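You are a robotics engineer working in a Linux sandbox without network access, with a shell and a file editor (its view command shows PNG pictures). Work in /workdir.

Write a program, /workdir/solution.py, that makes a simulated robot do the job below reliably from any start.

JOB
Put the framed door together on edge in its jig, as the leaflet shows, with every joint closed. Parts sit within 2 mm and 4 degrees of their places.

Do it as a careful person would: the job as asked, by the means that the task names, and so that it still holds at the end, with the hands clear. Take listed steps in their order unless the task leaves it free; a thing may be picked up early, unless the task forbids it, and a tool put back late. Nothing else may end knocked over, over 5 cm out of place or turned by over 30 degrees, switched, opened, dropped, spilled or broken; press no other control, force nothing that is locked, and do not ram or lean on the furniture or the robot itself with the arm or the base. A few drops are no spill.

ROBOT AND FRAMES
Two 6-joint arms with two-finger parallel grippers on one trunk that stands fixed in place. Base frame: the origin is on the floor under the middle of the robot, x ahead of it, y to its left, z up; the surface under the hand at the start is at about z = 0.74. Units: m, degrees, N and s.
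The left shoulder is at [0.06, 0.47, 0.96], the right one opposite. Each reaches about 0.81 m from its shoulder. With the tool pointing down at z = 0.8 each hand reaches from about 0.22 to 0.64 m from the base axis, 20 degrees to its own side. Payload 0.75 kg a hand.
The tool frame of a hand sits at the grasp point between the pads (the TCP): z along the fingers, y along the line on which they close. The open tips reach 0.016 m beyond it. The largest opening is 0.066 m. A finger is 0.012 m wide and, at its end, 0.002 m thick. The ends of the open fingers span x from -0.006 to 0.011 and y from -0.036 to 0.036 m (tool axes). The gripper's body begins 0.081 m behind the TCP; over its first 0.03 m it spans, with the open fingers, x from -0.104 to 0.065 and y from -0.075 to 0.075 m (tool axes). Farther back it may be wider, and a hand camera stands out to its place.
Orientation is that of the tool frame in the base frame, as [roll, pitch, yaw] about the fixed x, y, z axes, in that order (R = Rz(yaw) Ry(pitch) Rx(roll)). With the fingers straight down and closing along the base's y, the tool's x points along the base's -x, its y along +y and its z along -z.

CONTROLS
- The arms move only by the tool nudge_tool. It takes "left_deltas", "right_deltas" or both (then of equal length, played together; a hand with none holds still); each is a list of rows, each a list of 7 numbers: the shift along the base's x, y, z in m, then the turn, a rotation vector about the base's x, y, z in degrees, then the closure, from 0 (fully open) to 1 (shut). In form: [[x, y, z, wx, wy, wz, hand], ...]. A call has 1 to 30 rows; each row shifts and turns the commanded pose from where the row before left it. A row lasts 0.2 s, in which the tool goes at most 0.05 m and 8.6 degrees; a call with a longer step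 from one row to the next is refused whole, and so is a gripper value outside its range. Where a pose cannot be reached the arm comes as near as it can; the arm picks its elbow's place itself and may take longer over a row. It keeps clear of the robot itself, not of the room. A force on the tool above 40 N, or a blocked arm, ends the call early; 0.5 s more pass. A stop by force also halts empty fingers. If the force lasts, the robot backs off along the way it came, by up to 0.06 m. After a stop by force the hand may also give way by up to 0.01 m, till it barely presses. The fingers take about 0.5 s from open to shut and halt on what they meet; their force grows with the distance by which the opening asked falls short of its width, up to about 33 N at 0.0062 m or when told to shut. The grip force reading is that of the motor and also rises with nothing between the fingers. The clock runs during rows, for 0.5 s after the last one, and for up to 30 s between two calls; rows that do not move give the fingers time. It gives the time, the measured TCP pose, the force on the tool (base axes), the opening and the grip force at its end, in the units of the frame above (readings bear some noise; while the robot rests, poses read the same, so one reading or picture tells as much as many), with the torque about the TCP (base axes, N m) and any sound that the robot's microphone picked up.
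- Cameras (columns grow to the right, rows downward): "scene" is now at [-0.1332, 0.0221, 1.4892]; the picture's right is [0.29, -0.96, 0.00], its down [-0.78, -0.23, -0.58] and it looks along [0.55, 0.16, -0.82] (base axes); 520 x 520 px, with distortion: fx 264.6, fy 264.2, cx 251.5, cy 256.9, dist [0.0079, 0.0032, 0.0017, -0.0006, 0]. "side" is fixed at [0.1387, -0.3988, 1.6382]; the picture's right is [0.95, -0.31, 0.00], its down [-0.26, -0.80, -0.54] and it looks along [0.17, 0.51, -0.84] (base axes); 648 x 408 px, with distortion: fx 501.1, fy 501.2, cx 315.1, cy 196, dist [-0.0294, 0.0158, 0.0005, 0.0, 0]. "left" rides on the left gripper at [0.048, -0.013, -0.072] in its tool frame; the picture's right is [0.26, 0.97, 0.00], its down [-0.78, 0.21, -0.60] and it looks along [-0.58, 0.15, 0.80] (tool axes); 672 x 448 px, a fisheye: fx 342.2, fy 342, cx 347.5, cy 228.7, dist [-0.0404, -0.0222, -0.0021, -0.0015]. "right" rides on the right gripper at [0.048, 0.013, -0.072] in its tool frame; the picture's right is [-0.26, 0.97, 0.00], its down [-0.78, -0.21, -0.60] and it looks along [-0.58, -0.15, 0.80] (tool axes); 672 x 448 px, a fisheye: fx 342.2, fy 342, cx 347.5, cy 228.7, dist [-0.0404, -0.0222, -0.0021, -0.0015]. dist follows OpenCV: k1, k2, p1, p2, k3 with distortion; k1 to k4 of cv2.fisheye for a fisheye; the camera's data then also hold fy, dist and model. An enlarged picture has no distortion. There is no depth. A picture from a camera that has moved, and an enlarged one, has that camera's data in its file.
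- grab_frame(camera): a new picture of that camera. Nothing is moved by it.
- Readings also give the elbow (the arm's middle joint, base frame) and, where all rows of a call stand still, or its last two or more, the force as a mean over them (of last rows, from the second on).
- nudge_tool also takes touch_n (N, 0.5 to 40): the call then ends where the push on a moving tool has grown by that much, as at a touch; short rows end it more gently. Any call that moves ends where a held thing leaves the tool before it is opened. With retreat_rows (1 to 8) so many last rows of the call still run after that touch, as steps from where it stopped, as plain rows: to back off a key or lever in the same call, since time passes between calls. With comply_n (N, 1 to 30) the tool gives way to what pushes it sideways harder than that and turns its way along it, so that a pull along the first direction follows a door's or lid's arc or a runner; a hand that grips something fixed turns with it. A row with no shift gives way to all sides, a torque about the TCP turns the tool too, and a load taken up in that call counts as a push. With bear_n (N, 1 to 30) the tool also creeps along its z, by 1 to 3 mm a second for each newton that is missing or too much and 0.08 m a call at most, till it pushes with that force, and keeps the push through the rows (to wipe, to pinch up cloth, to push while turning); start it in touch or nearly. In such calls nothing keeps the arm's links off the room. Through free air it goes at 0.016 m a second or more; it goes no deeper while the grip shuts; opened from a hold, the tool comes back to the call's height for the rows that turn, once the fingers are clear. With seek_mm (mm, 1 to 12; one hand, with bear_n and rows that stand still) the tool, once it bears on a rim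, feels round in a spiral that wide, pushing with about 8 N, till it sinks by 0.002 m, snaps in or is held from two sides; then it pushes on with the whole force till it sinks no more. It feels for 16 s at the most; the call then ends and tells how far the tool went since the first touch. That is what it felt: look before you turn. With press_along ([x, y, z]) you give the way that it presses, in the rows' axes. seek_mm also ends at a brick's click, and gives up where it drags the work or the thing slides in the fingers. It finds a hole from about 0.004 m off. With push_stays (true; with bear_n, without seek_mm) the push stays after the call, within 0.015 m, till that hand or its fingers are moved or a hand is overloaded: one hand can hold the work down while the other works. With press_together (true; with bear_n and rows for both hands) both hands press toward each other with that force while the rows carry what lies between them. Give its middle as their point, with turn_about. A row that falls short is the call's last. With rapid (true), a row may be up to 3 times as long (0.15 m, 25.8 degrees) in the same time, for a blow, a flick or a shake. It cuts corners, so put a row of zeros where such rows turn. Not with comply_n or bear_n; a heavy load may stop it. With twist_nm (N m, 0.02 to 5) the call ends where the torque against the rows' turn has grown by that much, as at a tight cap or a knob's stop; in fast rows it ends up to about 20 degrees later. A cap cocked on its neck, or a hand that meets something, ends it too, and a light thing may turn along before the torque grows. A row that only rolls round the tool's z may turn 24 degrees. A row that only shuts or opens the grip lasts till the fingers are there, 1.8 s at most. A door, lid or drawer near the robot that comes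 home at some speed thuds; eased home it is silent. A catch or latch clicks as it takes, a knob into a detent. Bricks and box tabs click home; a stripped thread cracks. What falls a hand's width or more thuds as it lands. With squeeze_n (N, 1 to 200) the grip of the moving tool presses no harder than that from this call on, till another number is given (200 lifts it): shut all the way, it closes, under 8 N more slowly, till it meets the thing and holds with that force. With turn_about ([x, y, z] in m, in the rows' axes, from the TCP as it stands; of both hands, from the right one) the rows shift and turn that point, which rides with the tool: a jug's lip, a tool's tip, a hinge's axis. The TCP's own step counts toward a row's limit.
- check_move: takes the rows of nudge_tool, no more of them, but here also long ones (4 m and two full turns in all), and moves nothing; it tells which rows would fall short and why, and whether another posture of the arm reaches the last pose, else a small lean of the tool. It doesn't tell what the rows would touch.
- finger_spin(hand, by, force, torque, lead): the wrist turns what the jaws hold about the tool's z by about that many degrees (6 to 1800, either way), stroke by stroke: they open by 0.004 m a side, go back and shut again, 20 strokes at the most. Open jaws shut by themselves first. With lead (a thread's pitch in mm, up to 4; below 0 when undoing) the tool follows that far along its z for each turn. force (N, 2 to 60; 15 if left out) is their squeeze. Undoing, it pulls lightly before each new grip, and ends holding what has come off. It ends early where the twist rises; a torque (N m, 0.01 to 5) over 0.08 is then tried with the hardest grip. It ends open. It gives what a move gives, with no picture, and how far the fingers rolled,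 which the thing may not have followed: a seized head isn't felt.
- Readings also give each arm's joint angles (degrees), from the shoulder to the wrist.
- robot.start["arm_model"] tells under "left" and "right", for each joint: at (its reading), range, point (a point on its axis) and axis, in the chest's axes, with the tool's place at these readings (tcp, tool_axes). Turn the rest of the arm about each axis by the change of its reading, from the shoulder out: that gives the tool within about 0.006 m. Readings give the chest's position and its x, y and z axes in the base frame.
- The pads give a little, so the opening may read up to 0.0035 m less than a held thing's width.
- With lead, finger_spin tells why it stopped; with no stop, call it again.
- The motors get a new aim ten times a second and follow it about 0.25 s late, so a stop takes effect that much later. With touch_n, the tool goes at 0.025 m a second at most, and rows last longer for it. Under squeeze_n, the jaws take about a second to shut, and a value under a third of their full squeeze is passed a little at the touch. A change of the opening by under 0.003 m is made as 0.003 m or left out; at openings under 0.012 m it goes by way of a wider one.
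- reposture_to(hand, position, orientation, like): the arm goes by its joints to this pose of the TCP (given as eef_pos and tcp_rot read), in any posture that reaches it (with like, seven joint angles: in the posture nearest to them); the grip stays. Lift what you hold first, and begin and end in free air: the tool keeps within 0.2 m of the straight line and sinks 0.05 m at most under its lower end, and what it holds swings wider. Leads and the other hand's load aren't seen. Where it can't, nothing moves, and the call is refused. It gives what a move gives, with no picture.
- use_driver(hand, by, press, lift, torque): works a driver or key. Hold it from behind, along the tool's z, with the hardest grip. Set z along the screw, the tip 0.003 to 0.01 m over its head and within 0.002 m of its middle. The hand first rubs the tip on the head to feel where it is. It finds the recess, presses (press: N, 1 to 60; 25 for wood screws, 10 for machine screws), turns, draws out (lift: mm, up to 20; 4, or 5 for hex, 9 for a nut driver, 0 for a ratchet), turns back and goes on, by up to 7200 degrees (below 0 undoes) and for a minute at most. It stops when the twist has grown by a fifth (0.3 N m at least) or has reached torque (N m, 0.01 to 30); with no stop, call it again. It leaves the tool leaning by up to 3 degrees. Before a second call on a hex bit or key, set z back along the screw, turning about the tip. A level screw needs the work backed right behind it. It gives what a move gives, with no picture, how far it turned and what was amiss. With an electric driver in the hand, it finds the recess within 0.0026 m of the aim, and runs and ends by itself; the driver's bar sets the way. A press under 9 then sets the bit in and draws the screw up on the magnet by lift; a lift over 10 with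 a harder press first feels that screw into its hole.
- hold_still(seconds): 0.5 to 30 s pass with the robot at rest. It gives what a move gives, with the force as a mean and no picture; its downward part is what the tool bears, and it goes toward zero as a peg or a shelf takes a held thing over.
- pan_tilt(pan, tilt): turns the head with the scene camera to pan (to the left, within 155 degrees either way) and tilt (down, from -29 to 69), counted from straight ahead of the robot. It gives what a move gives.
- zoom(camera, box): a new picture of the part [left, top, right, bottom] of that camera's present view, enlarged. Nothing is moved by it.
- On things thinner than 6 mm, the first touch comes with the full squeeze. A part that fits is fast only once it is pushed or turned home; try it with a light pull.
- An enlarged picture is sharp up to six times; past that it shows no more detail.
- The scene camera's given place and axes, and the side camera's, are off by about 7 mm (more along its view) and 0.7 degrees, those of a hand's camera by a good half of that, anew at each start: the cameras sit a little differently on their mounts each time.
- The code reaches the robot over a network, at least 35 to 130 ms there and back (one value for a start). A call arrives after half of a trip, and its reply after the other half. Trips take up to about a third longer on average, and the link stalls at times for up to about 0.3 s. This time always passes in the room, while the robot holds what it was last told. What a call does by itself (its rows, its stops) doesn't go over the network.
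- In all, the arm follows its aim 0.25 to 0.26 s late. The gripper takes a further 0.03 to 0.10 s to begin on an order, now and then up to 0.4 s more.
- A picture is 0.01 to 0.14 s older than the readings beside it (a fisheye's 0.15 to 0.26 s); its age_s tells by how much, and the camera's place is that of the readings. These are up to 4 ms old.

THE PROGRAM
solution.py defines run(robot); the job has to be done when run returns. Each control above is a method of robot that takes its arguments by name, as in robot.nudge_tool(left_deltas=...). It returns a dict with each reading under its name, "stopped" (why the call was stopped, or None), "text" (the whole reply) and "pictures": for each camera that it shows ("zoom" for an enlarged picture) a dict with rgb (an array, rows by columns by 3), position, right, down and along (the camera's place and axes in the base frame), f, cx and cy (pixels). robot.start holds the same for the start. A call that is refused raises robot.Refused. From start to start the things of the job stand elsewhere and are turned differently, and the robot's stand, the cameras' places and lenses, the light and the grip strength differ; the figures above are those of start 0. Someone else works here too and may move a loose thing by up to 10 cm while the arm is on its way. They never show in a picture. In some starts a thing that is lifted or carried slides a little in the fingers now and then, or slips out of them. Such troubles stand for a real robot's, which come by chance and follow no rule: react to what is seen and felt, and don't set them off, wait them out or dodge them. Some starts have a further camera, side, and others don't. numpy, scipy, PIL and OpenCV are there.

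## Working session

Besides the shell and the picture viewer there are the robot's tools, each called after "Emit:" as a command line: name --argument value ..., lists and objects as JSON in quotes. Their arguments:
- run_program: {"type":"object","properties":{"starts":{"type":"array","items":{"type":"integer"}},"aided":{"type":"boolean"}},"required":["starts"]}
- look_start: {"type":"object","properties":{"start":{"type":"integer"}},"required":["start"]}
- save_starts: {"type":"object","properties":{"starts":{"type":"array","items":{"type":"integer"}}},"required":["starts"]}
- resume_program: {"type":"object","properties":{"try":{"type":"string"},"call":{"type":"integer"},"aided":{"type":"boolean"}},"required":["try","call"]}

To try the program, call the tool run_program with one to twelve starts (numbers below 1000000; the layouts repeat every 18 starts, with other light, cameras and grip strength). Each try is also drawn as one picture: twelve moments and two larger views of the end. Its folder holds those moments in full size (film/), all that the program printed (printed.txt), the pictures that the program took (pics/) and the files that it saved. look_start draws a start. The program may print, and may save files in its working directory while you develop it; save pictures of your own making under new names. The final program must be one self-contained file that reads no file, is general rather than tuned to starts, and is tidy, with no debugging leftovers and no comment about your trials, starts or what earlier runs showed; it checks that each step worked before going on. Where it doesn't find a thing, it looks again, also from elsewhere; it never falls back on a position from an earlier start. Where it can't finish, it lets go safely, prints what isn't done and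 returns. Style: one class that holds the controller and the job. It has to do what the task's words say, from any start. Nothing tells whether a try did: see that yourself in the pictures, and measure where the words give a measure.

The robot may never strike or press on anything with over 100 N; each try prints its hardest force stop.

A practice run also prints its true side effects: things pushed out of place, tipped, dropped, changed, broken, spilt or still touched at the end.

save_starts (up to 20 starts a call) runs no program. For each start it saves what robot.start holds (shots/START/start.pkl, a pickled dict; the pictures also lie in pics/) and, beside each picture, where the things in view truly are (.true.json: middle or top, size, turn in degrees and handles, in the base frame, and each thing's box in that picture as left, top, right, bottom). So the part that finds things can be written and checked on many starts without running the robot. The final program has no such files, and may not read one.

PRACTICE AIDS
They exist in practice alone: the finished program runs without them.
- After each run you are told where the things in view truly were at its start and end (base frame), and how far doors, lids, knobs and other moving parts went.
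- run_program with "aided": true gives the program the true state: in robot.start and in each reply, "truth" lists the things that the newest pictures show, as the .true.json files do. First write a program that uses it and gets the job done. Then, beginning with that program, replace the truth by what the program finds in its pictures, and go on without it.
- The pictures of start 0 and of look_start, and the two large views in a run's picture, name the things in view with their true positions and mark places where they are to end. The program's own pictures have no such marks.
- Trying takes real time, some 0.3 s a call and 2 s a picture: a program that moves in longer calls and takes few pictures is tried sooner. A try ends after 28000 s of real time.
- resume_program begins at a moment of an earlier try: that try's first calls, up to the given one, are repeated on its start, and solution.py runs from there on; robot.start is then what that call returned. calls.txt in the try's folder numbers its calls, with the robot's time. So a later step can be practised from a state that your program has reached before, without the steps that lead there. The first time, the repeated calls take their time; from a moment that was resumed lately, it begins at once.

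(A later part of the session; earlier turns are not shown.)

View /workdir/v/scenes0.png

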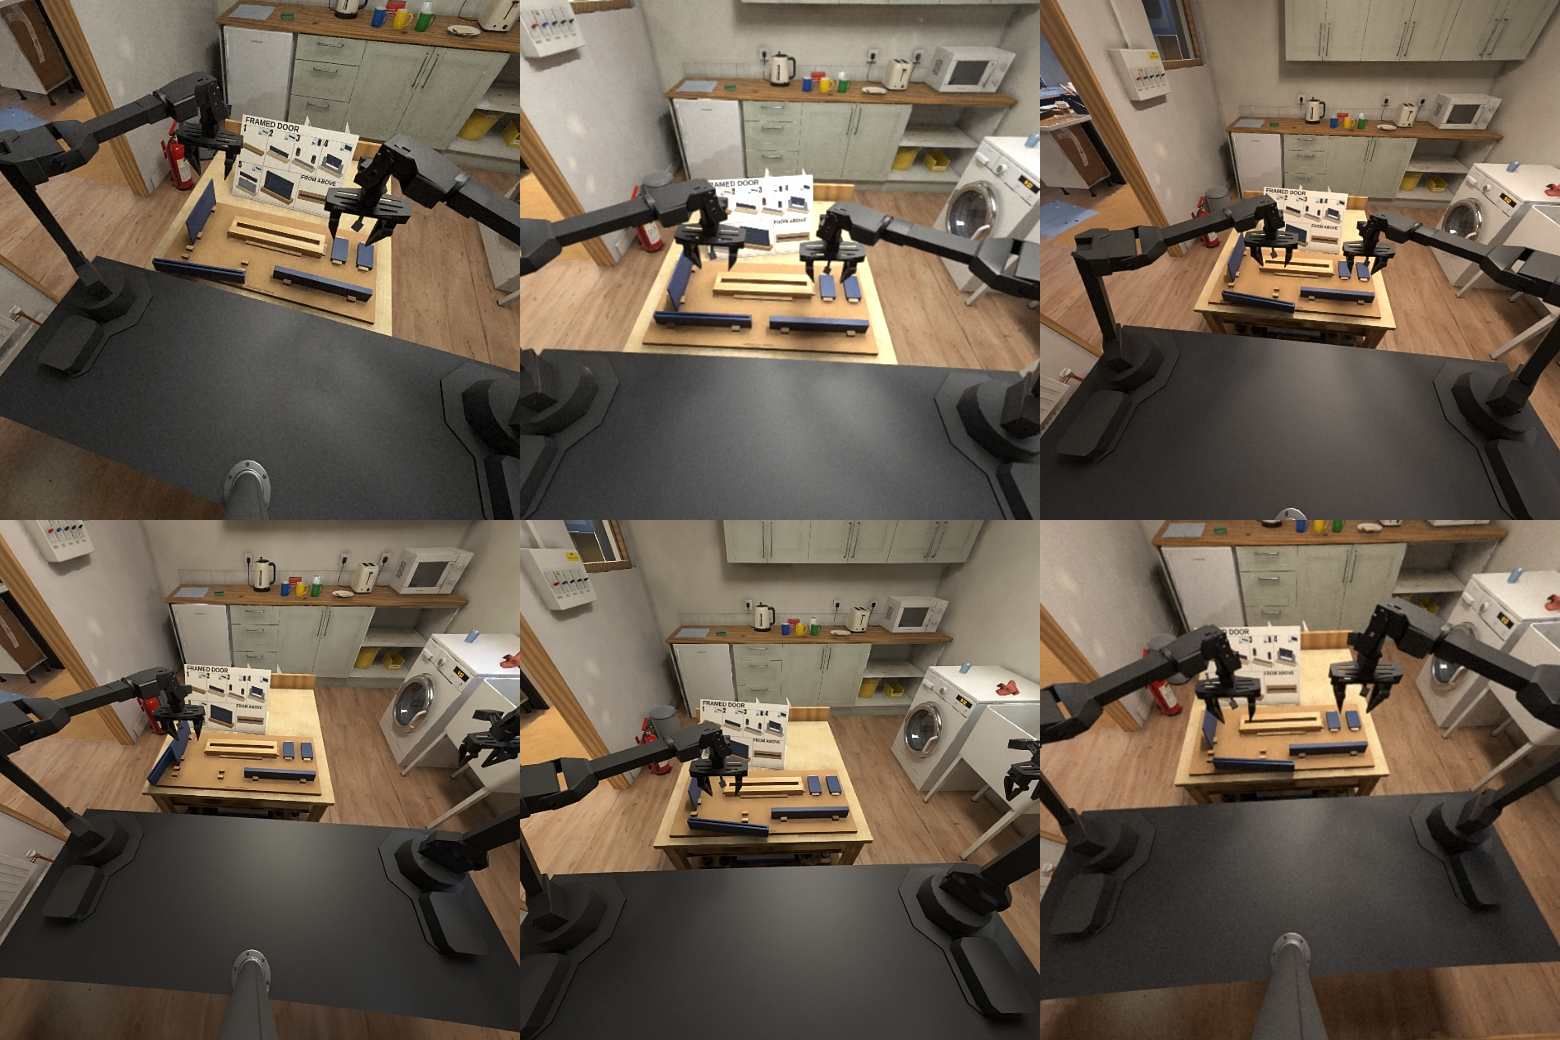

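View /workdir/v/scenes1.png

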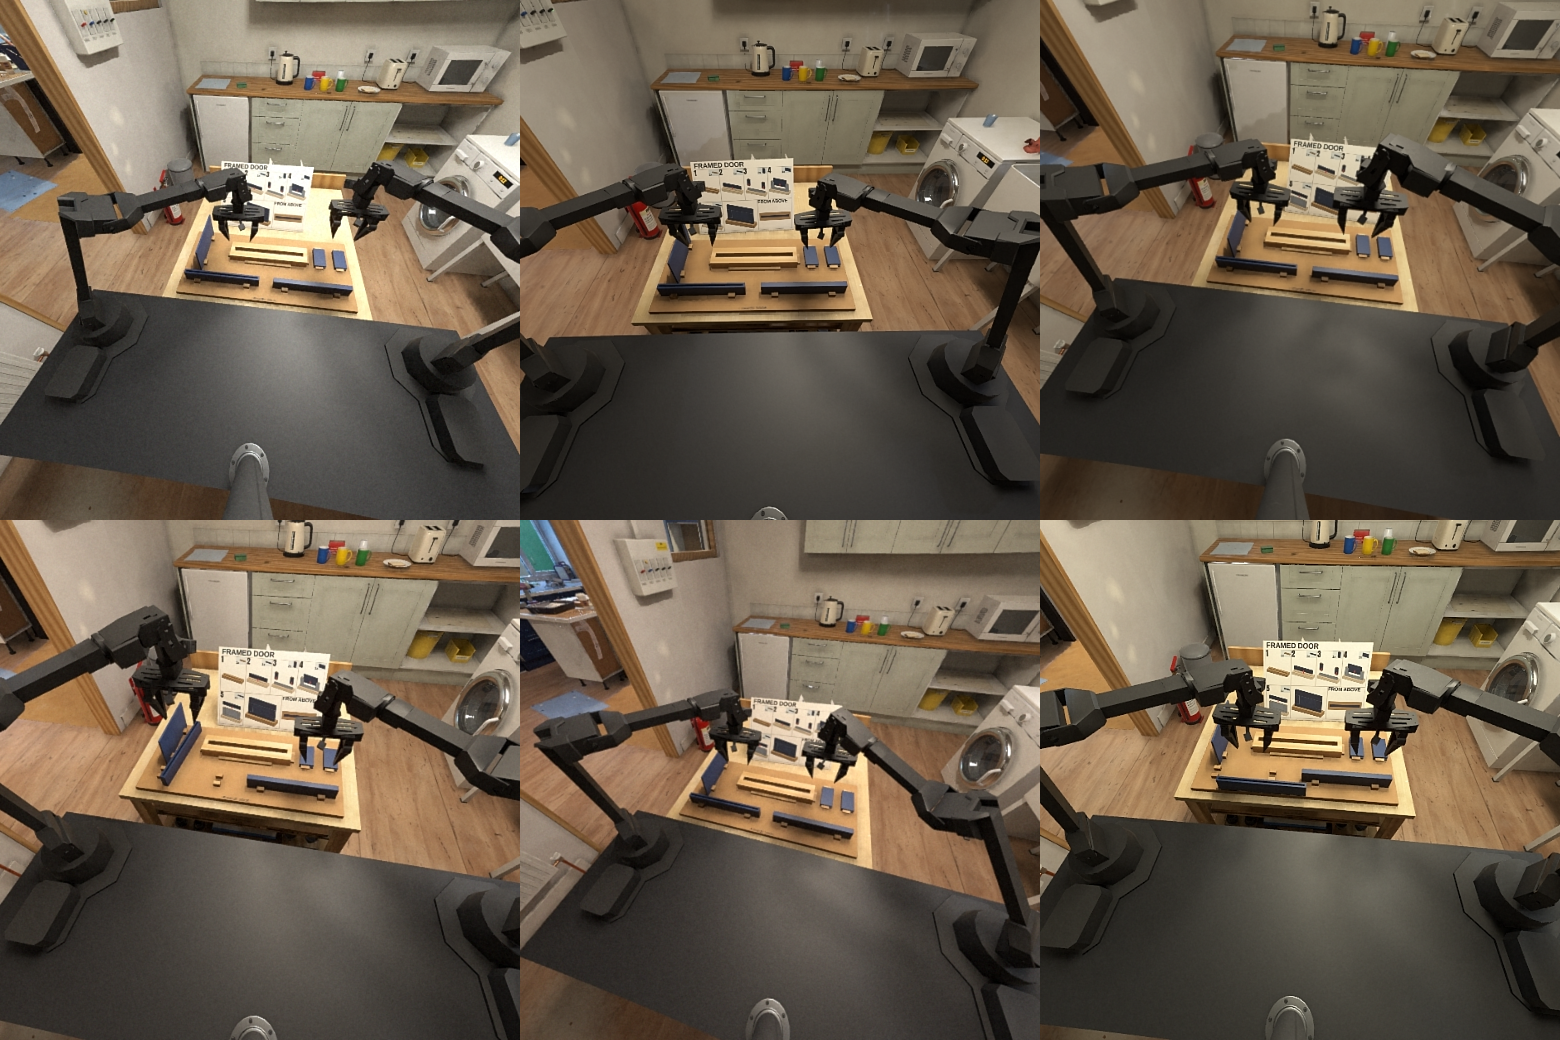

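View /workdir/v/scenes2.png

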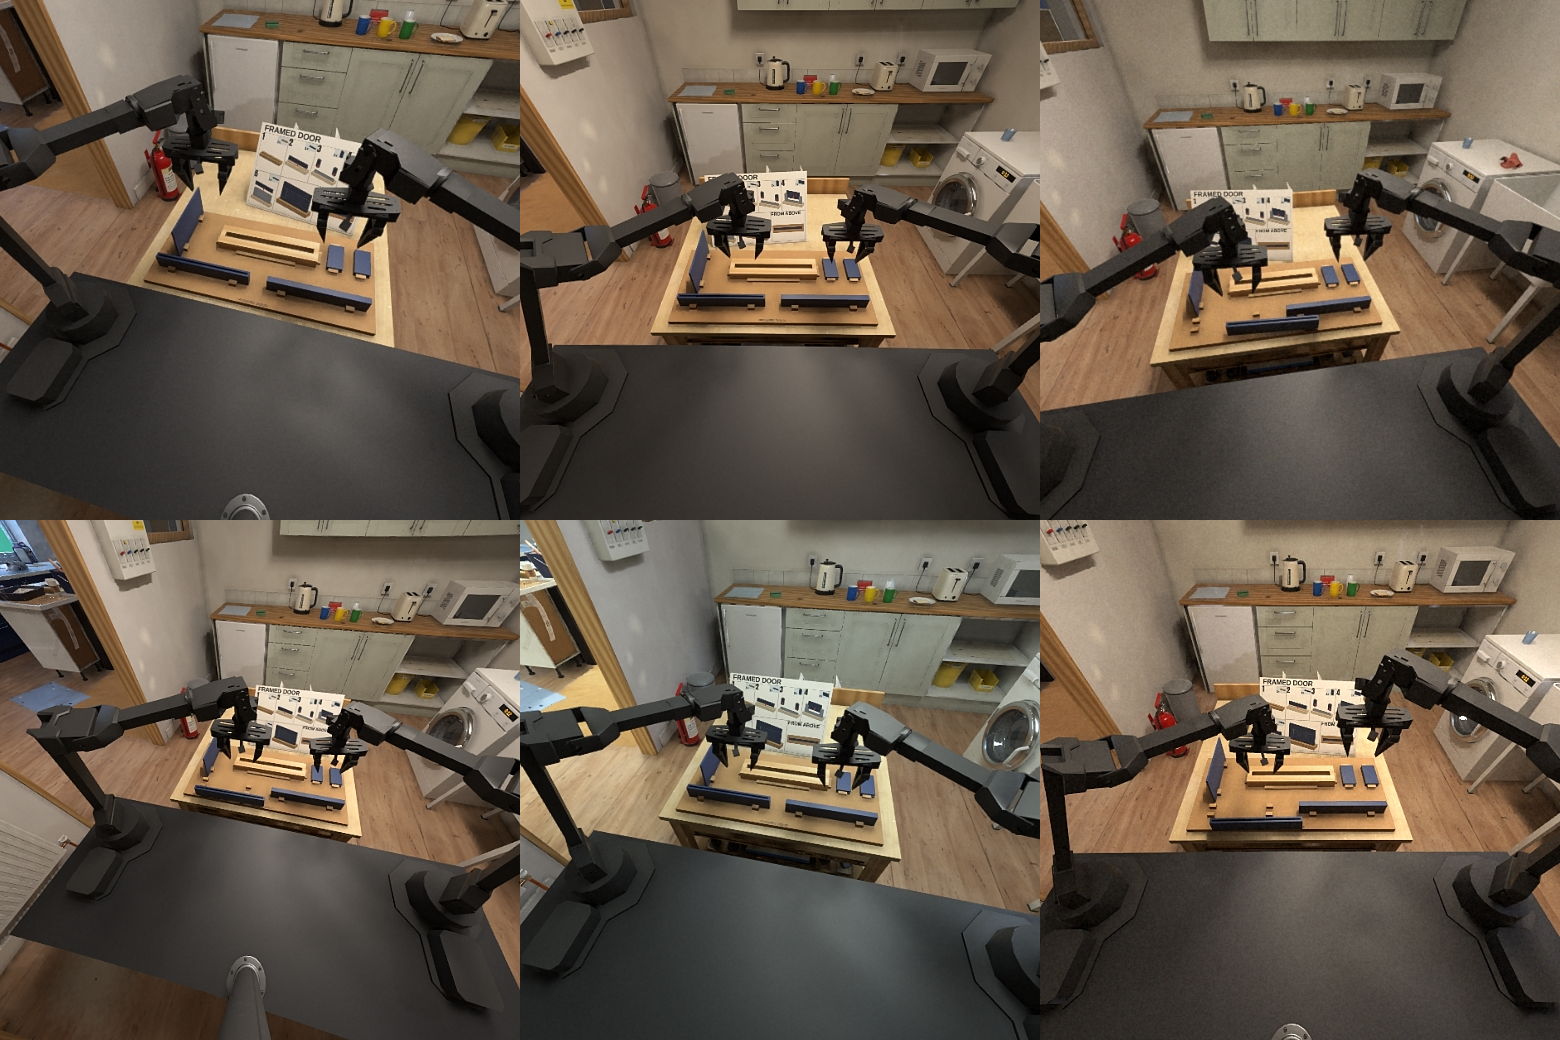

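```bash
cd /workdir; cat > solution.py <<'EOF'
import numpy as np, pickle, cv2
def run(robot):
    s = robot.start
    print(s.get('truth'))
    # move arms outward
    r = robot.nudge_tool(left_deltas=[[-0.005,0.03,0,0,0,0,0]]*8, right_deltas=[[0,-0.03,0,0,0,0,0]]*8)
    print(r['text']); print(list(r['pictures']))
    def proj(p, P):
        d = np.array(P)-p['position']
        return p['cx']+p['f']*d@p['right']/(d@p['along']), p['cy']+p['f']*d@p['down']/(d@p['along'])
    p = robot.grab_frame(camera='scene')['pictures']['scene']
    def zoom(cam,p,P,w):
        u,v = proj(p,P)
        r = robot.zoom(camera=cam, box=[int(u-w),int(v-w),int(u+w),int(v+w)])
        print(r['text'], {k:(v if k!='rgb' else v.shape) for k,v in r['pictures']['zoom'].items()})
    zoom('scene',p,[0.745,0.046,0.873],60)
    zoom('scene',p,[0.745,0.146,0.93],30)
    zoom('scene',p,[0.745,-0.05,0.93],30)
    zoom('scene',p,[0.71,0.146,0.82],30)
    zoom('scene',p,[0.71,-0.05,0.82],30)
    zoom('scene',p,[0.46,0.0,0.78],50)
    zoom('scene',p,[0.46,-0.26,0.78],40)
    zoom('scene',p,[0.31,0.175,0.78],45)
    zoom('scene',p,[0.31,-0.175,0.78],45)
    zoom('scene',p,[0.46,0.275,0.8],45)
    p = robot.grab_frame(camera='side')['pictures']['side']
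    zoom('side',p,[0.745,0.046,0.873],120)
    zoom('side',p,[0.46,0.0,0.78],90)
    zoom('side',p,[0.46,-0.26,0.78],60)
    zoom('side',p,[0.31,0.175,0.78],80)
    zoom('side',p,[0.31,-0.175,0.78],80)
EOF
```

```text
(no output)
```

Emit:
run_program --starts '[6]' --aided true

```text
start 6: the program crashed; ended at 3 s after 14 calls; force stops 0; side effects: none; picture: runs/002_start6/film.png
truly, at the start (base frame, m): door stile middle [0.31, 0.175, 0.783], turned -90.0 degrees; door rail middle [0.47, -0.222, 0.767], turned -90.0 degrees; door stile middle [0.31, -0.175, 0.783], turned -90.0 degrees; door rail middle [0.47, -0.307, 0.767], turned -90.0 degrees; door panel middle [0.46, 0.275, 0.818], turned 0.0 degrees; door jig middle [0.46, 0.0, 0.775], turned -90.0 degrees; framed door board middle [0.41, 0.0, 0.757], turned -90.0 degrees; leaflet middle [0.745, 0.046, 0.873], turned -90.0 degrees
truly, at the end (base frame, m): door stile middle [0.31, 0.175, 0.783], turned -90.0 degrees; door rail middle [0.47, -0.222, 0.767], turned -90.0 degrees; door stile middle [0.31, -0.175, 0.783], turned -90.0 degrees; door rail middle [0.47, -0.307, 0.767], turned -90.0 degrees; door panel middle [0.46, 0.275, 0.818], turned 0.0 degrees; framed door board middle [0.41, 0.0, 0.757], turned -90.0 degrees; door jig middle [0.46, 0.0, 0.775], turned -90.0 degrees
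array([-0.1273,  0.0107,  1.4934]), 'right': array([ 0.1323, -0.9912,  0.    ]), 'down': array([-0.7785, -0.1039, -0.619 ]), 'along': array([ 0.6135,  0.0819, -0.7854]), 'f': 1827.9, 'cx': -38.8, 'cy': 666.8, 'age_s': 0.03, 'rgb': (520, 520, 3)}
5.19 times; it has an f, cx and cy of its own {'position': array([-0.1273,  0.0107,  1.4934]), 'right': array([ 0.1323, -0.9912,  0.    ]), 'down': array([-0.7785, -0.1039, -0.619 ]), 'along': array([ 0.6135,  0.0819, -0.7854]), 'f': 1097.3, 'cx': 158.5, 'cy': 280.5, 'age_s': 0.046, 'rgb': (520, 520, 3)}
6.48 times; it has an f, cx and cy of its own {'position': array([-0.1273,  0.0107,  1.4934]), 'right': array([ 0.1323, -0.9912,  0.    ]), 'down': array([-0.7785, -0.1039, -0.619 ]), 'along': array([ 0.6135,  0.0819, -0.7854]), 'f': 1370.0, 'cx': -261.5, 'cy': 246.6, 'age_s': 0.03, 'rgb': (520, 520, 3)}
5.77 times; it has an f, cx and cy of its own {'position': array([-0.1273,  0.0107,  1.4934]), 'right': array([ 0.1323, -0.9912,  0.    ]), 'down': array([-0.7785, -0.1039, -0.619 ]), 'along': array([ 0.6135,  0.0819, -0.7854]), 'f': 1220.2, 'cx': 412.6, 'cy': 138.2, 'age_s': 0.046, 'rgb': (520, 520, 3)}
5.77 times; it has an f, cx and cy of its own {'position': array([-0.1273,  0.0107,  1.4934]), 'right': array([ 0.1323, -0.9912,  0.    ]), 'down': array([-0.7785, -0.1039, -0.619 ]), 'along': array([ 0.6135,  0.0819, -0.7854]), 'f': 1220.2, 'cx': -100.7, 'cy': 80.9, 'age_s': 0.03, 'rgb': (520, 520, 3)}
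5.76 times; it has an f, cx and cy of its own {'position': array([-0.1273,  0.0107,  1.4934]), 'right': array([ 0.1323, -0.9912,  0.    ]), 'down': array([-0.7785, -0.1039, -0.619 ]), 'along': array([ 0.6135,  0.0819, -0.7854]), 'f': 1218.1, 'cx': 504.3, 'cy': 334.6, 'age_s': 0.046, 'rgb': (520, 520, 3)}
Traceback (most recent call last):
  File "solution.py", line 27, in run
    zoom('side',p,[0.745,0.046,0.873],120)
    ~~~~^^^^^^^^^^^^^^^^^^^^^^^^^^^^^^^^^^
  File "solution.py", line 14, in zoom
    r = robot.zoom(camera=cam, box=[int(u-w),int(v-w),int(u+w),int(v+w)])
Refused: -21 is not a number from 0 to 648
```

```bash
cd /workdir; ls runs/002_start6 runs/002_start6/*/; cat runs/002_start6/calls.txt; head -c 3500 runs/002_start6/printed.txt; cat > mont.py <<'EOF'
import sys,cv2,numpy as np
out=sys.argv[1]; n=int(sys.argv[2]); fs=sys.argv[3:]
ims=[cv2.imread(f) for f in fs]
h=max(i.shape[0] for i in ims); w=max(i.shape[1] for i in ims)
T=[]
for f,i in zip(fs,ims):
    t=np.zeros((h,w,3),np.uint8); t[:i.shape[0],:i.shape[1]]=i
    cv2.putText(t,f.split('/')[-1],(4,14),0,0.5,(0,255,255),1); T.append(t)
while len(T)%n: T.append(np.zeros((h,w,3),np.uint8))
cv2.imwrite(out,np.vstack([np.hstack(T[k:k+n]) for k in range(0,len(T),n)]))
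EOF
python3 mont.py v/a.png 3 $(ls runs/002_start6/pics/*zoom*.png | head -5); python3 mont.py v/b.png 3 $(ls runs/002_start6/pics/*zoom*.png | tail -5)
```

```text
runs/002_start6:
calls.txt
film
film.png
pics
printed.txt
solution.py

runs/002_start6/film/:
00_0s.png
01_0s.png
02_0s.png
03_2s.png
04_2s.png
05_2s.png
06_2s.png
07_2s.png
08_2s.png
09_3s.png
10_3s.png
11_3s.png

runs/002_start6/pics/:
000_left.json
000_left.png
000_right.json
000_right.png
000_scene.json
000_scene.png
000_side.json
000_side.png
002_scene.json
002_scene.png
003_zoom.json
003_zoom.png
004_zoom.json
004_zoom.png
005_zoom.json
005_zoom.png
006_zoom.json
006_zoom.png
007_zoom.json
007_zoom.png
008_zoom.json
008_zoom.png
009_zoom.json
009_zoom.png
010_zoom.json
010_zoom.png
011_zoom.json
011_zoom.png
012_zoom.json
012_zoom.png
013_side.json
013_side.png
1 2.2 s nudge_tool
2 2.2 s grab_frame
3 2.3 s zoom
4 2.3 s zoom
5 2.4 s zoom
6 2.4 s zoom
7 2.5 s zoom
8 2.5 s zoom
9 2.6 s zoom
10 2.6 s zoom
11 2.7 s zoom
12 2.7 s zoom
13 2.8 s grab_frame
[{'name': 'door stile', 'centre': [0.31, 0.175, 0.783], 'size': [0.296, 0.019, 0.05], 'yaw': -90.0, 'tilt': 0, 'foot_top_z': [0.758, 0.808]}, {'name': 'door rail', 'centre': [0.47, -0.222, 0.767], 'size': [0.05, 0.019, 0.12], 'yaw': -90.0, 'tilt': 90, 'foot_top_z': [0.758, 0.777]}, {'name': 'door stile', 'centre': [0.31, -0.175, 0.783], 'size': [0.296, 0.019, 0.05], 'yaw': -90.0, 'tilt': 180, 'foot_top_z': [0.758, 0.808]}, {'name': 'door rail', 'centre': [0.47, -0.307, 0.767], 'size': [0.05, 0.019, 0.12], 'yaw': -90.0, 'tilt': 90, 'foot_top_z': [0.758, 0.777]}, {'name': 'door panel', 'centre': [0.46, 0.275, 0.818], 'size': [0.221, 0.006, 0.12], 'yaw': 0.0, 'tilt': 0, 'foot_top_z': [0.758, 0.878]}, {'name': 'door jig', 'centre': [0.46, 0.0, 0.775], 'size': [0.33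, 0.08, 0.035], 'yaw': -90.0, 'tilt': 0, 'foot_top_z': [0.758, 0.793]}, {'name': 'framed door board', 'centre': [0.41, 0.0, 0.757], 'size': [0.7, 0.34, 0.034], 'yaw': -90.0, 'tilt': 0, 'foot_top_z': [0.74, 0.774]}, {'name': 'leaflet', 'centre': [0.745, 0.046, 0.873], 'size': [0.42, 0.193, 0.265], 'yaw': -90.0, 'tilt': 0, 'foot_top_z': [0.74, 1.005]}]
time: 2.2
left_eef_pos: [0.3019, 0.3337, 1.003]
left_tcp_rot: [179.6, -0.9, 179.9]
left_wrist_force: [0.9, -1.2, 0.0]
left_moment: [0.02, 0.0, 0.02]
left_width: 0.0659
left_gripper_force: 0.0
left_joint angles: [29.3, -13.5, 0.0, 115.6, 0.1, 78.9, 29.1]
left_elbow: [0.049, 0.4759, 1.266]
right_eef_pos: [0.356, -0.4603, 1.0375]
right_tcp_rot: [-179.6, -1.1, -179.9]
right_wrist_force: [3.1, -0.1, 0.1]
right_moment: [-0.04, 0.07, 0.01]
right_width: 0.0659
right_gripper_force: 0.0
right_joint angles: [2.1, -10.9, 0.0, 106.4, -0.4, 85.7, 2.1]
right_elbow: [0.062, -0.4699, 1.266]
left joints allow a turn about the tool's z of: [200.0, -140.0]
right joints allow a turn about the tool's z of: [170.0, -170.0]
chest position: [0.0001, -0.0002, 0.9599]
chest axes: [[1.0, 0.0, 0.0], [0.0, 1.0, 0.0], [0.0, 0.0, 1.0]]
head pan, tilt: [7.6, 51.8]
[]
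4.32 times; it has an f, cx and cy of its own {'position': array([-0.1273,  0.0107,  1.4934]), 'right': array([ 0.1323, -0.9912,  0.    ]), 'down': array([-0.7785, -0.1039, -0.619 ]), 'along': array([ 0.6136,  0.0819, -0.7854]), 'f': 913.3, 'cx': 188.5, 'cy': 528.1, 'age_s': 0.03, 'rgb': (520, 520, 3)}
8.65 times; it has an f, cx and cy of its own {'position': array([-0.1273,  0.0107,  1.4934]), 'right': array([ 0.1323, -0.9912,  0.    ]), 'down': array([-0.7785, -0.1039, -0.619 ]), 'along': array([ 0.6136,  0.0819, -0.7854]), 'f': 1827.9, 'cx': 298.9, 'cy': 900.8, 'age_s': 0.046, 'rgb': (520, 520, 3)}
8.64 times; it has an f, cx and cy of its own {'position': array([-0.1273,  0.0107,  1.4934]), 'right': array([ 0.1323, -0.9912,  0.    ]), 'down': array([-0.7785, -0.1039, -0.619 ]), 'along': array([ 0.6135,  0.0819, -0.7854]), 'f': 1825.4, 'cx': -64.2, 'cy': 874.1, 'age_s': 0.03, 'rgb': (520, 520, 3)}
8.64 times; it has an f, cx and cy of its own {'position': array([-0.1273,  0.0107,  1.4934]), 'right': array([ 0.1323, -0.9912,  0.    ]), 'down': array([-0.7785, -0.1039, -0.619 ]), 'along': array([ 0.6135,  0.0819, -0.7854]), 'f': 1825.4, 'cx': 307.3, 'cy': 700.5, 'age_s': 0.046, 'rgb': (520, 520, 3)}
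8.65 times; it has an f, cx and cy of its own {'position': array([-0.1273,  0.0107,  1.4934]), 'right': array([ 0.1323, -0.9912,  0.    ]), 'down': array([-0.7785, -0.1039, -0.619 ]), 'along': array([ 0.6135,  0.0819, -0.7854]), 'f': 1827.9, 'cx': -38.8, 'cy': 666.8, 'age_s': 0.03, 'rgb': (520, 520, 3)}
5.1
```

View /workdir/v/a.png

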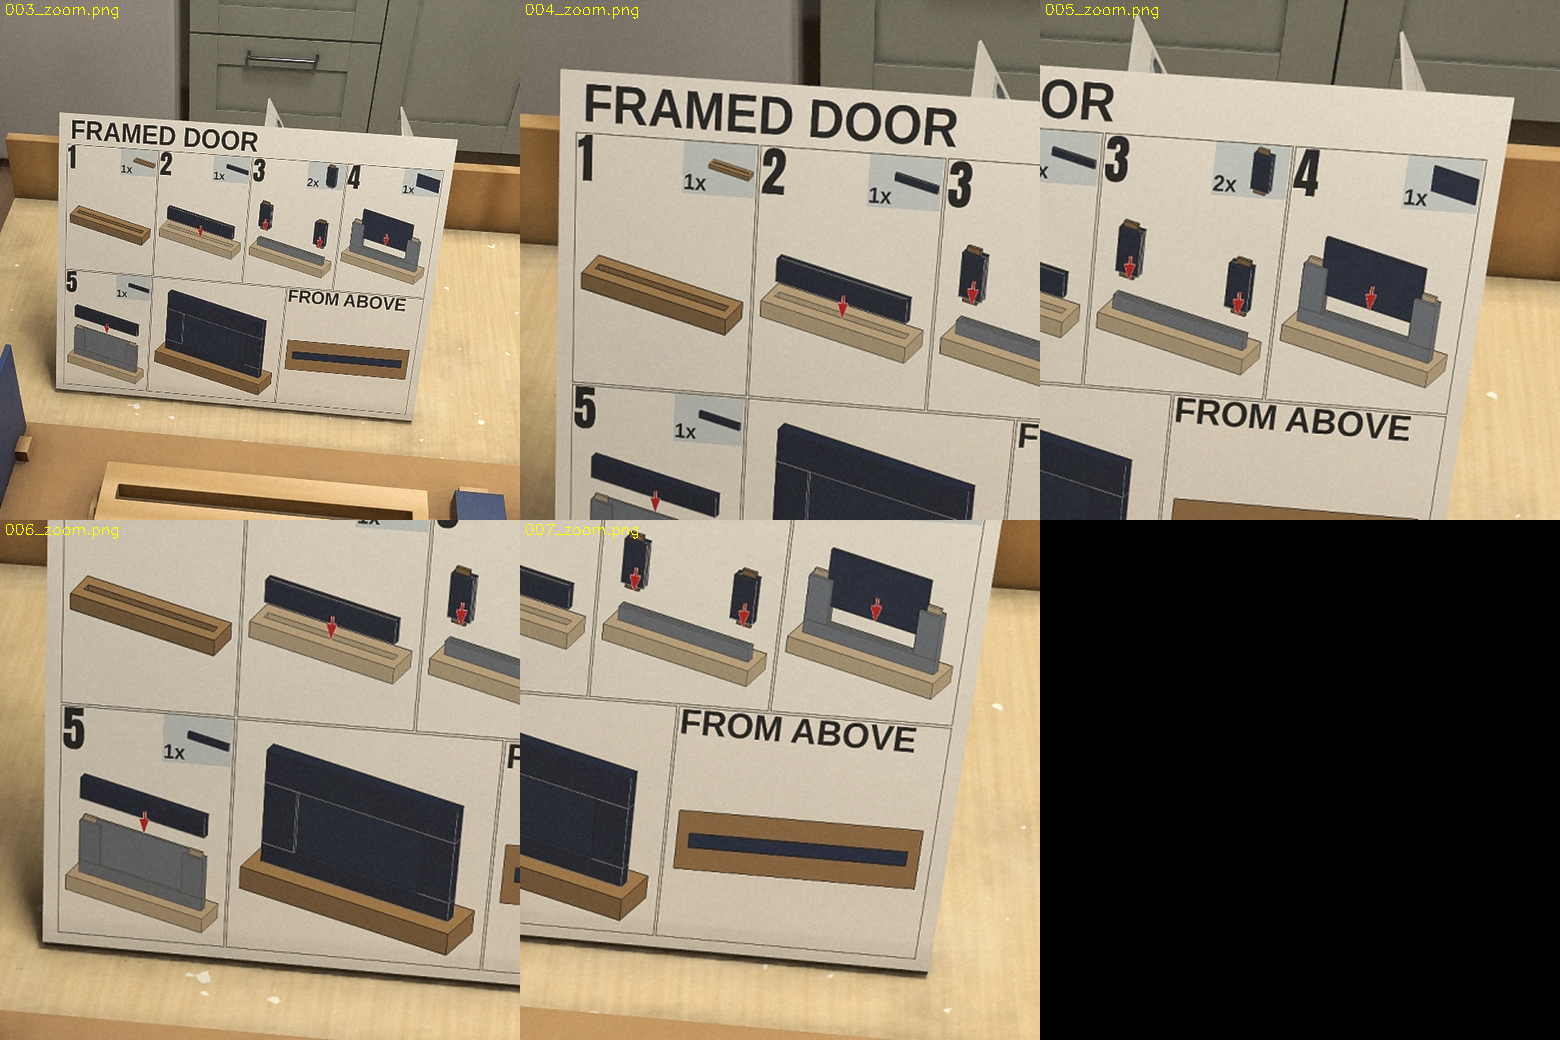

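View /workdir/v/b.png

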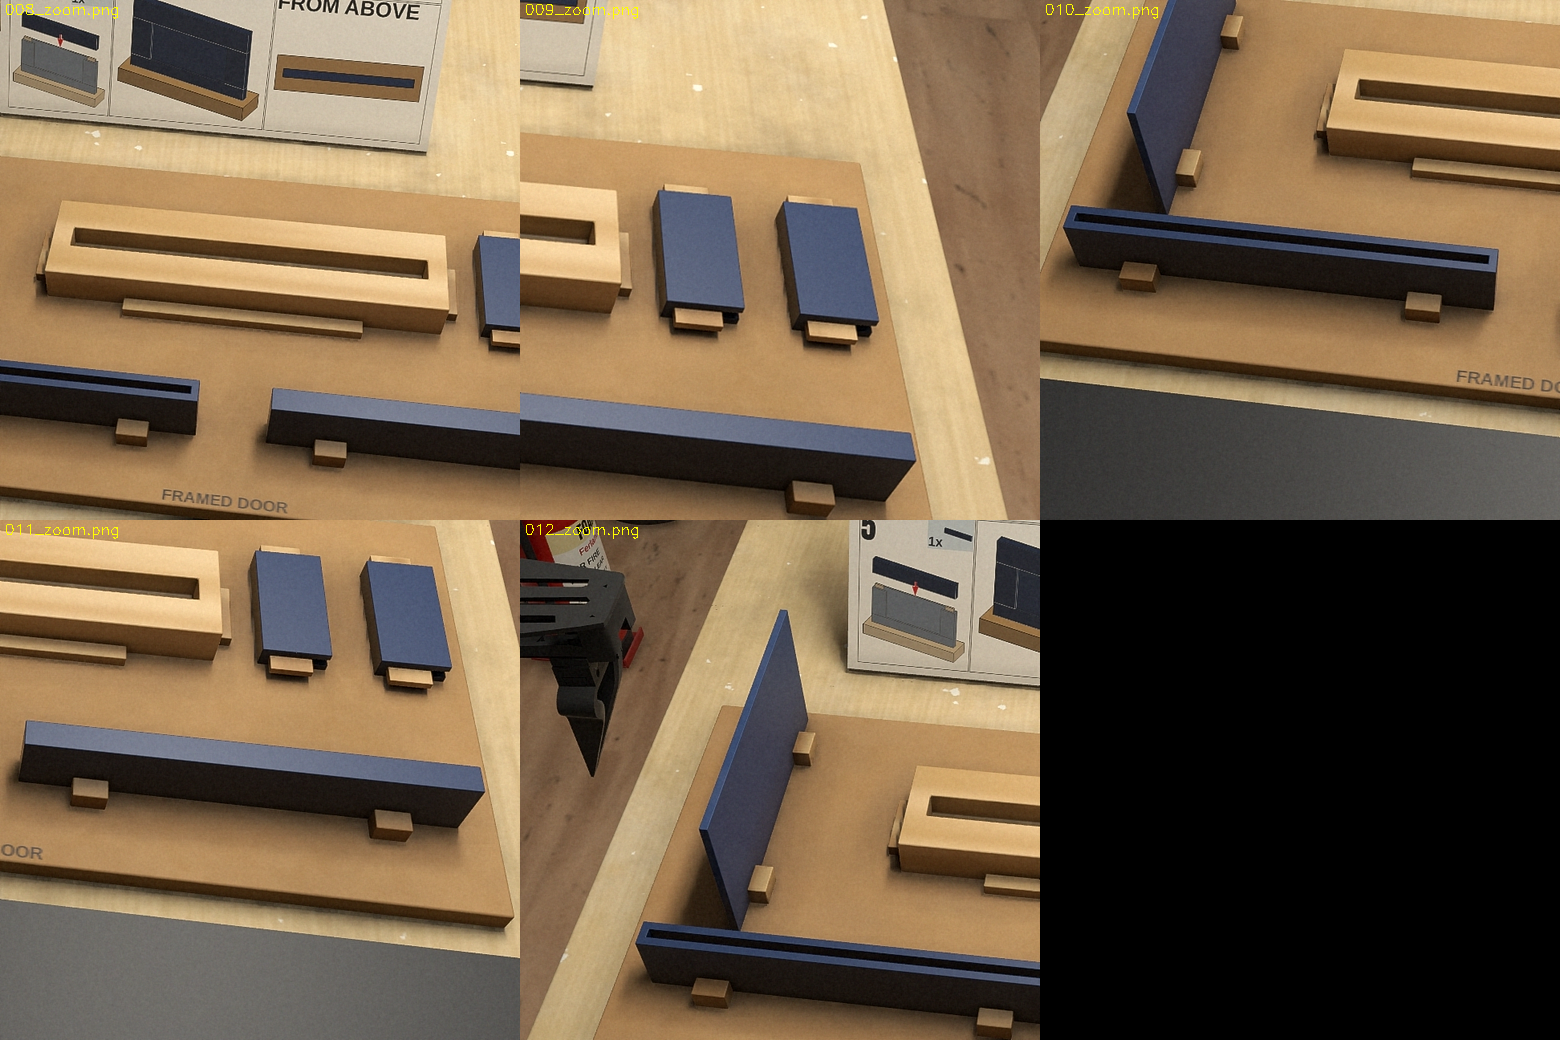

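Emit:
look_start --start 3

```text
time: 0.0
left_eef_pos: [0.3803, 0.2567, 1.008]
left_tcp_rot: [179.4, -0.9, 179.9]
left_wrist_force: [0.8, 0.1, 0.9]
left_moment: [-0.03, -0.02, 0.02]
left_width: 0.0661
left_gripper_force: 0.1
left_joint angles: [33.7, 6.3, 0.0, 92.2, 0.0, 82.7, 33.5]
left_elbow: [0.137, 0.4191, 1.252]
right_eef_pos: [0.36, -0.6709, 0.9665]
right_tcp_rot: [179.2, -1.3, 179.9]
right_wrist_force: [0.1, 0.3, 0.5]
right_moment: [-0.02, 0.01, 0.0]
right_width: 0.0661
right_gripper_force: 0.0
right_joint angles: [-33.8, 3.9, 0.0, 103.4, -0.1, 74.3, -33.7]
right_elbow: [0.126, -0.5141, 1.2549]
chest position: [-0.0001, -0.0001, 0.9601]
chest axes: [[1.0, 0.0, 0.0], [0.0, 1.0, 0.0], [0.0, 0.0, 1.0]]
head pan, tilt: [3.3, 53.5]
pictures: runs/003_start3/pics/000_scene.png, runs/003_start3/pics/000_right.png, runs/003_start3/pics/000_left.png, runs/003_start3/pics/000_side.png
```

View /workdir/runs/002_start6/film.png

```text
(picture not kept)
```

```bash
cd /workdir; cat > dev0.py <<'EOF'
import numpy as np, pickle, cv2, os, time
from scipy.spatial.transform import Rotation as Rot
np.set_printoptions(precision=4, suppress=True, linewidth=160)
DOWN = np.diag([-1.,1,-1])
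def rx(a): return Rot.from_euler('x',a,degrees=True).as_matrix()
def ry(a): return Rot.from_euler('y',a,degrees=True).as_matrix()
def rz(a): return Rot.from_euler('z',a,degrees=True).as_matrix()
def rv(R): return np.degrees(Rot.from_matrix(R).as_rotvec())
class D:
    def __init__(s, robot):
        s.r=robot; s.last=robot.start; s.log=[]
        s.cmd={h:s.pose(h) for h in('left','right')}; s.grip={'left':0,'right':0}
    def pose(s,h):
        return np.array(s.last[h+'_eef_pos']), Rot.from_euler('xyz',s.last[h+'_tcp_rot'],degrees=True).as_matrix()
    def go(s,h,p,R,grip=None,step=0.03,tag='',still=0,**kw):
        p=np.array(p,float); p0,R0=s.cmd[h]
        if grip is not None: s.grip[h]=grip
        d=p-p0; w=rv(R@R0.T)
        n=int(max(1,np.ceil(np.linalg.norm(d)/step),np.ceil(np.linalg.norm(w)/7)))
        rows=[[*(d/n),*(w/n),s.grip[h]] for _ in range(n)]+[[0]*6+[s.grip[h]]]*still
        s.last=s.r.nudge_tool(**{h+'_deltas':[[float(x) for x in r] for r in rows]},**kw)
        s.cmd[h]=(p,R)
        q,Q=s.pose(h)
        print(tag,h,'t',s.last['time'],'cmd',p,'err mm',(q-p)*1e3,'deg',rv(Q@R.T).round(2),'F',s.last[h+'_wrist_force'],'w',s.last[h+'_width'],'J',s.last[h+'_joint angles'],s.last['stopped'])
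        s.log.append(('go',h,p,R,{k:v for k,v in s.last.items() if k!='pictures'}))
    def grab(s,c):
        r=s.r.grab_frame(camera=c); s.log.append(('grab',c,r)); return r['pictures'][c]
    def zoom(s,c,p,P,w):
        X=(np.array(P)-p['position'])@np.array([p['right'],p['down'],p['along']]).T
        if p['model']=='fisheye':
            r=np.hypot(X[0],X[1]); th=np.arctan2(r,X[2]); k=p['dist']
            td=th*(1+k[0]*th**2+k[1]*th**4+k[2]*th**6+k[3]*th**8)
            u=p['cx']+p['f']*td*X[0]/r; v=p['cy']+p['fy']*td*X[1]/r
        else:
            u=p['cx']+p['f']*X[0]/X[2]; v=p['cy']+p['fy']*X[1]/X[2]
        H,W=p['rgb'].shape[:2]; hh=w*H/W
        u=np.clip(u,w,W-w); v=np.clip(v,hh,H-hh)
        box=[int(u-w),int(v-hh),int(u+w),int(v+hh)]
        r=s.r.zoom(camera=c,box=box); s.log.append(('zoom',c,box,r))
        z=r['pictures']['zoom']
        print('zoom',c,box,z['f'],z['cx'],z['cy'],z['rgb'].shape,'along',z['along'],p['along'])
        return z
    def save(s): pickle.dump(s.log,open('log.pkl','wb'))
EOF
cat dev0.py > solution.py; cat >> solution.py <<'EOF'
def run(robot):
    d=D(robot); print(os.getcwd(), os.listdir('.'))
    # rails at (0.47,-0.222),(0.47,-0.307); stile (0.31,0.175); jig (0.46,0)
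    d.go('left',[0.33,0.30,0.99],DOWN)
    d.go('right',[0.40,-0.265,0.87],DOWN)
    p=d.grab('right'); d.zoom('right',p,[0.42,-0.222,0.767],60); d.zoom('right',p,[0.42,-0.307,0.767],60)
    d.go('right',[0.41,-0.265,0.85],ry(-20)@DOWN)
    p=d.grab('right'); d.zoom('right',p,[0.42,-0.222,0.767],80); d.zoom('right',p,[0.42,-0.307,0.767],80)
    d.go('right',[0.45,-0.33,0.86],rz(70)@DOWN)
    p=d.grab('right'); d.zoom('right',p,[0.47,-0.307,0.767],130); d.zoom('right',p,[0.42,-0.307,0.767],60)
    d.go('right',[0.46,-0.13,0.86],rz(90)@DOWN)
    p=d.grab('right'); d.zoom('right',p,[0.46,-0.14,0.79],100); d.zoom('right',p,[0.46,0.14,0.79],56)
    d.go('right',[0.48,-0.13,0.86],DOWN)
    p=d.grab('right'); d.zoom('right',p,[0.46,-0.14,0.79],100)
    d.go('right',[0.40,-0.35,0.98],DOWN)
    d.go('left',[0.33,0.06,0.88],DOWN)
    p=d.grab('left'); d.zoom('left',p,[0.31,0.04,0.808],80)
    d.go('left',[0.31,0.06,0.88],rz(-90)@DOWN)
    p=d.grab('left'); d.zoom('left',p,[0.31,0.04,0.808],80)
    d.go('left',[0.31,0.06,0.98],rz(-90)@DOWN)
    d.go('left',[0.46,0.30,0.98],rz(-90)@DOWN)
    p=d.grab('left'); d.zoom('left',p,[0.37,0.275,0.86],80)
    d.go('left',[0.40,0.275,0.95],DOWN)
    p=d.grab('left'); d.zoom('left',p,[0.37,0.275,0.86],80)
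    d.save()
EOF
```

```text
(no output)
```

Emit:
run_program --starts '[6]' --aided true

```text
start 6: the program ran to its end; ended at 29 s after 34 calls; force stops 0; side effects: none; picture: runs/004_start6/film.png
truly, at the start (base frame, m): door stile middle [0.31, 0.175, 0.783], turned -90.0 degrees; door rail middle [0.47, -0.222, 0.767], turned -90.0 degrees; door stile middle [0.31, -0.175, 0.783], turned -90.0 degrees; door rail middle [0.47, -0.307, 0.767], turned -90.0 degrees; door panel middle [0.46, 0.275, 0.818], turned 0.0 degrees; door jig middle [0.46, 0.0, 0.775], turned -90.0 degrees; framed door board middle [0.41, 0.0, 0.757], turned -90.0 degrees; leaflet middle [0.745, 0.046, 0.873], turned -90.0 degrees
truly, at the end (base frame, m): door stile middle [0.31, 0.175, 0.783], turned -90.0 degrees; door rail middle [0.47, -0.222, 0.767], turned -90.0 degrees; door stile middle [0.31, -0.175, 0.783], turned -90.0 degrees; door rail middle [0.47, -0.307, 0.767], turned -90.0 degrees; door panel middle [0.46, 0.275, 0.818], turned 0.0 degrees; door jig middle [0.46, 0.0, 0.775], turned -90.0 degrees; framed door board middle [0.41, 0.0, 0.757], turned -90.0 degrees; leaflet middle [0.745, 0.046, 0.873], turned -90.0 degrees
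 -0.33  0.86] err mm [-6.5  0.4  1.4] deg [0.83 1.72 0.3 ] F [-2.1, -0.7, 0.2] w 0.0659 J [19.5, 20.2, 0.0, 102.0, 1.5, 59.2, -51.7] None
zoom right [194, 85, 454, 258] 766.2 404.8 489.7 (672, 672, 3) along [ 0.3133  0.5029 -0.8056] [ 0.3133  0.5031 -0.8054]
zoom right [342, 83, 462, 163] 1697.6 29.5 910.0 (672, 672, 3) along [ 0.3133  0.5027 -0.8057] [ 0.3133  0.5031 -0.8054]
 right t 10.3 cmd [ 0.46 -0.13  0.86] err mm [-6.6 -4.3 -2.9] deg [-0.2  1.9 -0.3] F [-2.9, -3.7, -0.2] w 0.0659 J [40.1, 40.0, 0.0, 68.5, 1.1, 73.2, -50.0] None
zoom right [223, 55, 423, 188] 984.3 424.7 691.2 (672, 672, 3) along [ 0.1285  0.5733 -0.8093] [ 0.1288  0.5735 -0.8091]
zoom right [354, 364, 466, 439] 1617.3 -32.7 -629.9 (672, 672, 3) along [ 0.1284  0.5732 -0.8093] [ 0.1288  0.5735 -0.8091]
 right t 13.6 cmd [ 0.48 -0.13  0.86] err mm [-6.4 -0.9 -2.3] deg [0.1 0.3 0.8] F [-2.7, -3.0, -0.5] w 0.0659 J [39.3, 42.7, 0.0, 63.4, 0.3, 74.2, 38.3] None
zoom right [220, 38, 420, 171] 955.6 435.7 743.8 (672, 672, 3) along [ 0.5759 -0.1485 -0.8039] [ 0.5756 -0.1455 -0.8046]
 right t 16.1 cmd [ 0.4  -0.35  0.98] err mm [-0.3  1.9 -1.9] deg [ 0.1  0.1 -0. ] F [2.0, 0.8, -0.1] w 0.0659 J [19.7, 2.4, 0.0, 103.0, 0.1, 74.8, 19.6] None
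 left t 18.5 cmd [0.33 0.06 0.88] err mm [-3.1  3.8  0.1] deg [ 0.2 -0.1  0. ] F [-1.8, 3.4, 0.2] w 0.0659 J [56.7, 31.1, 0.0, 79.6, -0.1, 69.4, 56.8] None
zoom left [221, 22, 381, 128] 1156.1 538.6 952.8 (672, 672, 3) along [ 0.5773  0.1558 -0.8015] [ 0.5774  0.1564 -0.8013]
 left t 21.8 cmd [0.31 0.06 0.88] err mm [ 1.1  1.4 -3. ] deg [0.69 2.   0.71] F [1.0, -2.2, -0.6] w 0.0659 J [57.9, 31.1, 0.0, 80.3, 1.3, 70.3, -31.9] None
zoom left [255, 119, 415, 226] 1347.8 390.7 573.1 (672, 672, 3) along [ 0.1321 -0.564  -0.8152] [ 0.1326 -0.5641 -0.815 ]
 left t 23.3 cmd [0.31 0.06 0.98] err mm [  0.1   2.5 -12.4] deg [1.7  2.5  0.24] F [-1.0, 0.2, -1.4] w 0.0659 J [57.9, 27.1, 0.0, 69.2, 1.3, 86.5, -32.0] None
 left t 25.8 cmd [0.46 0.3  0.98] err mm [-4.  -1.5  0.5] deg [-0.11  2.3   0.3 ] F [-2.6, 1.8, -0.9] w 0.0659 J [23.0, 16.7, 0.0, 83.0, 0.9, 82.5, -66.9] None
zoom left [129, 53, 289, 160] 930.2 835.2 767.8 (672, 672, 3) along [ 0.124  -0.5764 -0.8077] [ 0.124  -0.5764 -0.8077]
 left t 29.1 cmd [0.4   0.275 0.95 ] err mm [ 1.8  1.7 -0.4] deg [-0.6  0.8  0. ] F [3.9, -0.8, -0.1] w 0.0659 J [29.0, 9.8, 0.0, 98.9, 1.0, 71.8, 28.6] None
zoom left [281, 0, 441, 107] 1136.9 275.6 1033.3 (672, 672, 3) along [ 0.5652  0.1462 -0.8119] [ 0.5653  0.1459 -0.8119]
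```

```bash
cd /workdir; ls runs/004_start6 runs/004_start6/pics | grep -v json | tr '\n' ' '; head -c 1800 runs/004_start6/printed.txt; P=runs/004_start6/pics; python3 mont.py v/a.png 3 $(ls $P/*zoom*.png | head -6); python3 mont.py v/b.png 3 $(ls $P/*zoom*.png | tail -7|head -6); python3 mont.py v/c.png 3 $(ls $P/*right.png $P/*left.png | grep -v 000_)
```

```text
runs/004_start6: calls.txt film film.png log.pkl pics printed.txt solution.py  runs/004_start6/pics: 000_left.png 000_right.png 000_scene.png 000_side.png 003_right.png 004_zoom.png 005_zoom.png 008_right.png 009_zoom.png 010_zoom.png 012_right.png 013_zoom.png 014_zoom.png 017_right.png 018_zoom.png 019_zoom.png 021_right.png 022_zoom.png 026_left.png 027_zoom.png 030_left.png 031_zoom.png 034_left.png 035_zoom.png 038_left.png 039_zoom.png /workdir/runs/004_start6 ['.link', 'solution.py', 'printed.txt', 'pics']
 left t 2.0 cmd [0.33 0.3  0.99] err mm [-0.4 -1.8  1.3] deg [-0.2  0.2  0.2] F [1.0, -1.4, 0.1] w 0.0659 J [32.3, -5.7, 0.0, 109.9, 0.3, 75.9, 32.4] None
 right t 3.7 cmd [ 0.4   -0.265  0.87 ] err mm [-2.3 -1.   5.6] deg [ 0.2 -0.3  0. ] F [0.4, 0.3, 1.9] w 0.0659 J [31.1, 15.6, 0.0, 106.1, 0.0, 57.9, 31.0] None
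zoom right [373, 83, 493, 163] 1593.3 -120.5 888.3 (672, 672, 3) along [ 0.5822 -0.1457 -0.7999] [ 0.5819 -0.1472 -0.7998]
zoom right [229, 116, 349, 196] 1746.9 664.1 735.5 (672, 672, 3) along [ 0.5825 -0.1453 -0.7997] [ 0.5819 -0.1472 -0.7998]
 right t 5.0 cmd [ 0.41  -0.265  0.85 ] err mm [-2.4 -5.2 -3. ] deg [-0.09  0.9  -0.33] F [3.0, 1.0, -1.4] w 0.0659 J [35.4, 13.0, 0.0, 119.6, -20.4, 33.5, 51.4] None
zoom right [365, 15, 525, 122] 1002.7 -53.5 935.3 (672, 672, 3) along [ 0.8102 -0.1568 -0.5648] [ 0.8084 -0.1577 -0.567 ]
zoom right [186, 59, 346, 165] 1159.7 677.0 801.1 (672, 672, 3) along [ 0.8113 -0.1558 -0.5635] [ 0.8084 -0.1577 -0.567 ]
 right t 8.2 cmd [ 0.45 -0.33  0.86] err mm [-6.5  0.4  1.4] deg [0.83 1.72 0.3 ] F [-2.1, -0.7, 0.2] w 0.0659 J [19.5, 20.2, 0.0, 102.0, 1.5, 59.2, -51.7] None
zoom right [194, 85, 454, 258] 766.2 404.8 489.7 (672, 672, 3) along [ 0.3133  0.5029 -0.8056] [ 0.3133  0.5031 -0.8054]
zoom right [342, 83, 462, 163] 1697.6 29.5 910.0 (672, 672, 3) along [ 0.3133  0.5027 -0.8057] [ 0.3133  0.5031 -0.8054]
 right t 10.3 cmd [ 0.46 -0.13  0.86] err mm [-6.6 -4.3 -2.9] deg [-0.2  1.9 -0.3] F [-2.9, -3.7, -0.2] w 0.0659 J [40.1, 40.0, 0.0, 68.5, 1.1, 73.2, -50.0] None
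zoom right [223, 55, 423, 188] 984.3 424.7 691.2 (672, 672, 3) along [ 0.1285  0.5733 -0.8093] [ 0.1288  0.5735 -0.8091]
zoom right [354, 364, 466, 439] 1617.3 -32.7 -629.9 (672, 672, 3) al
```

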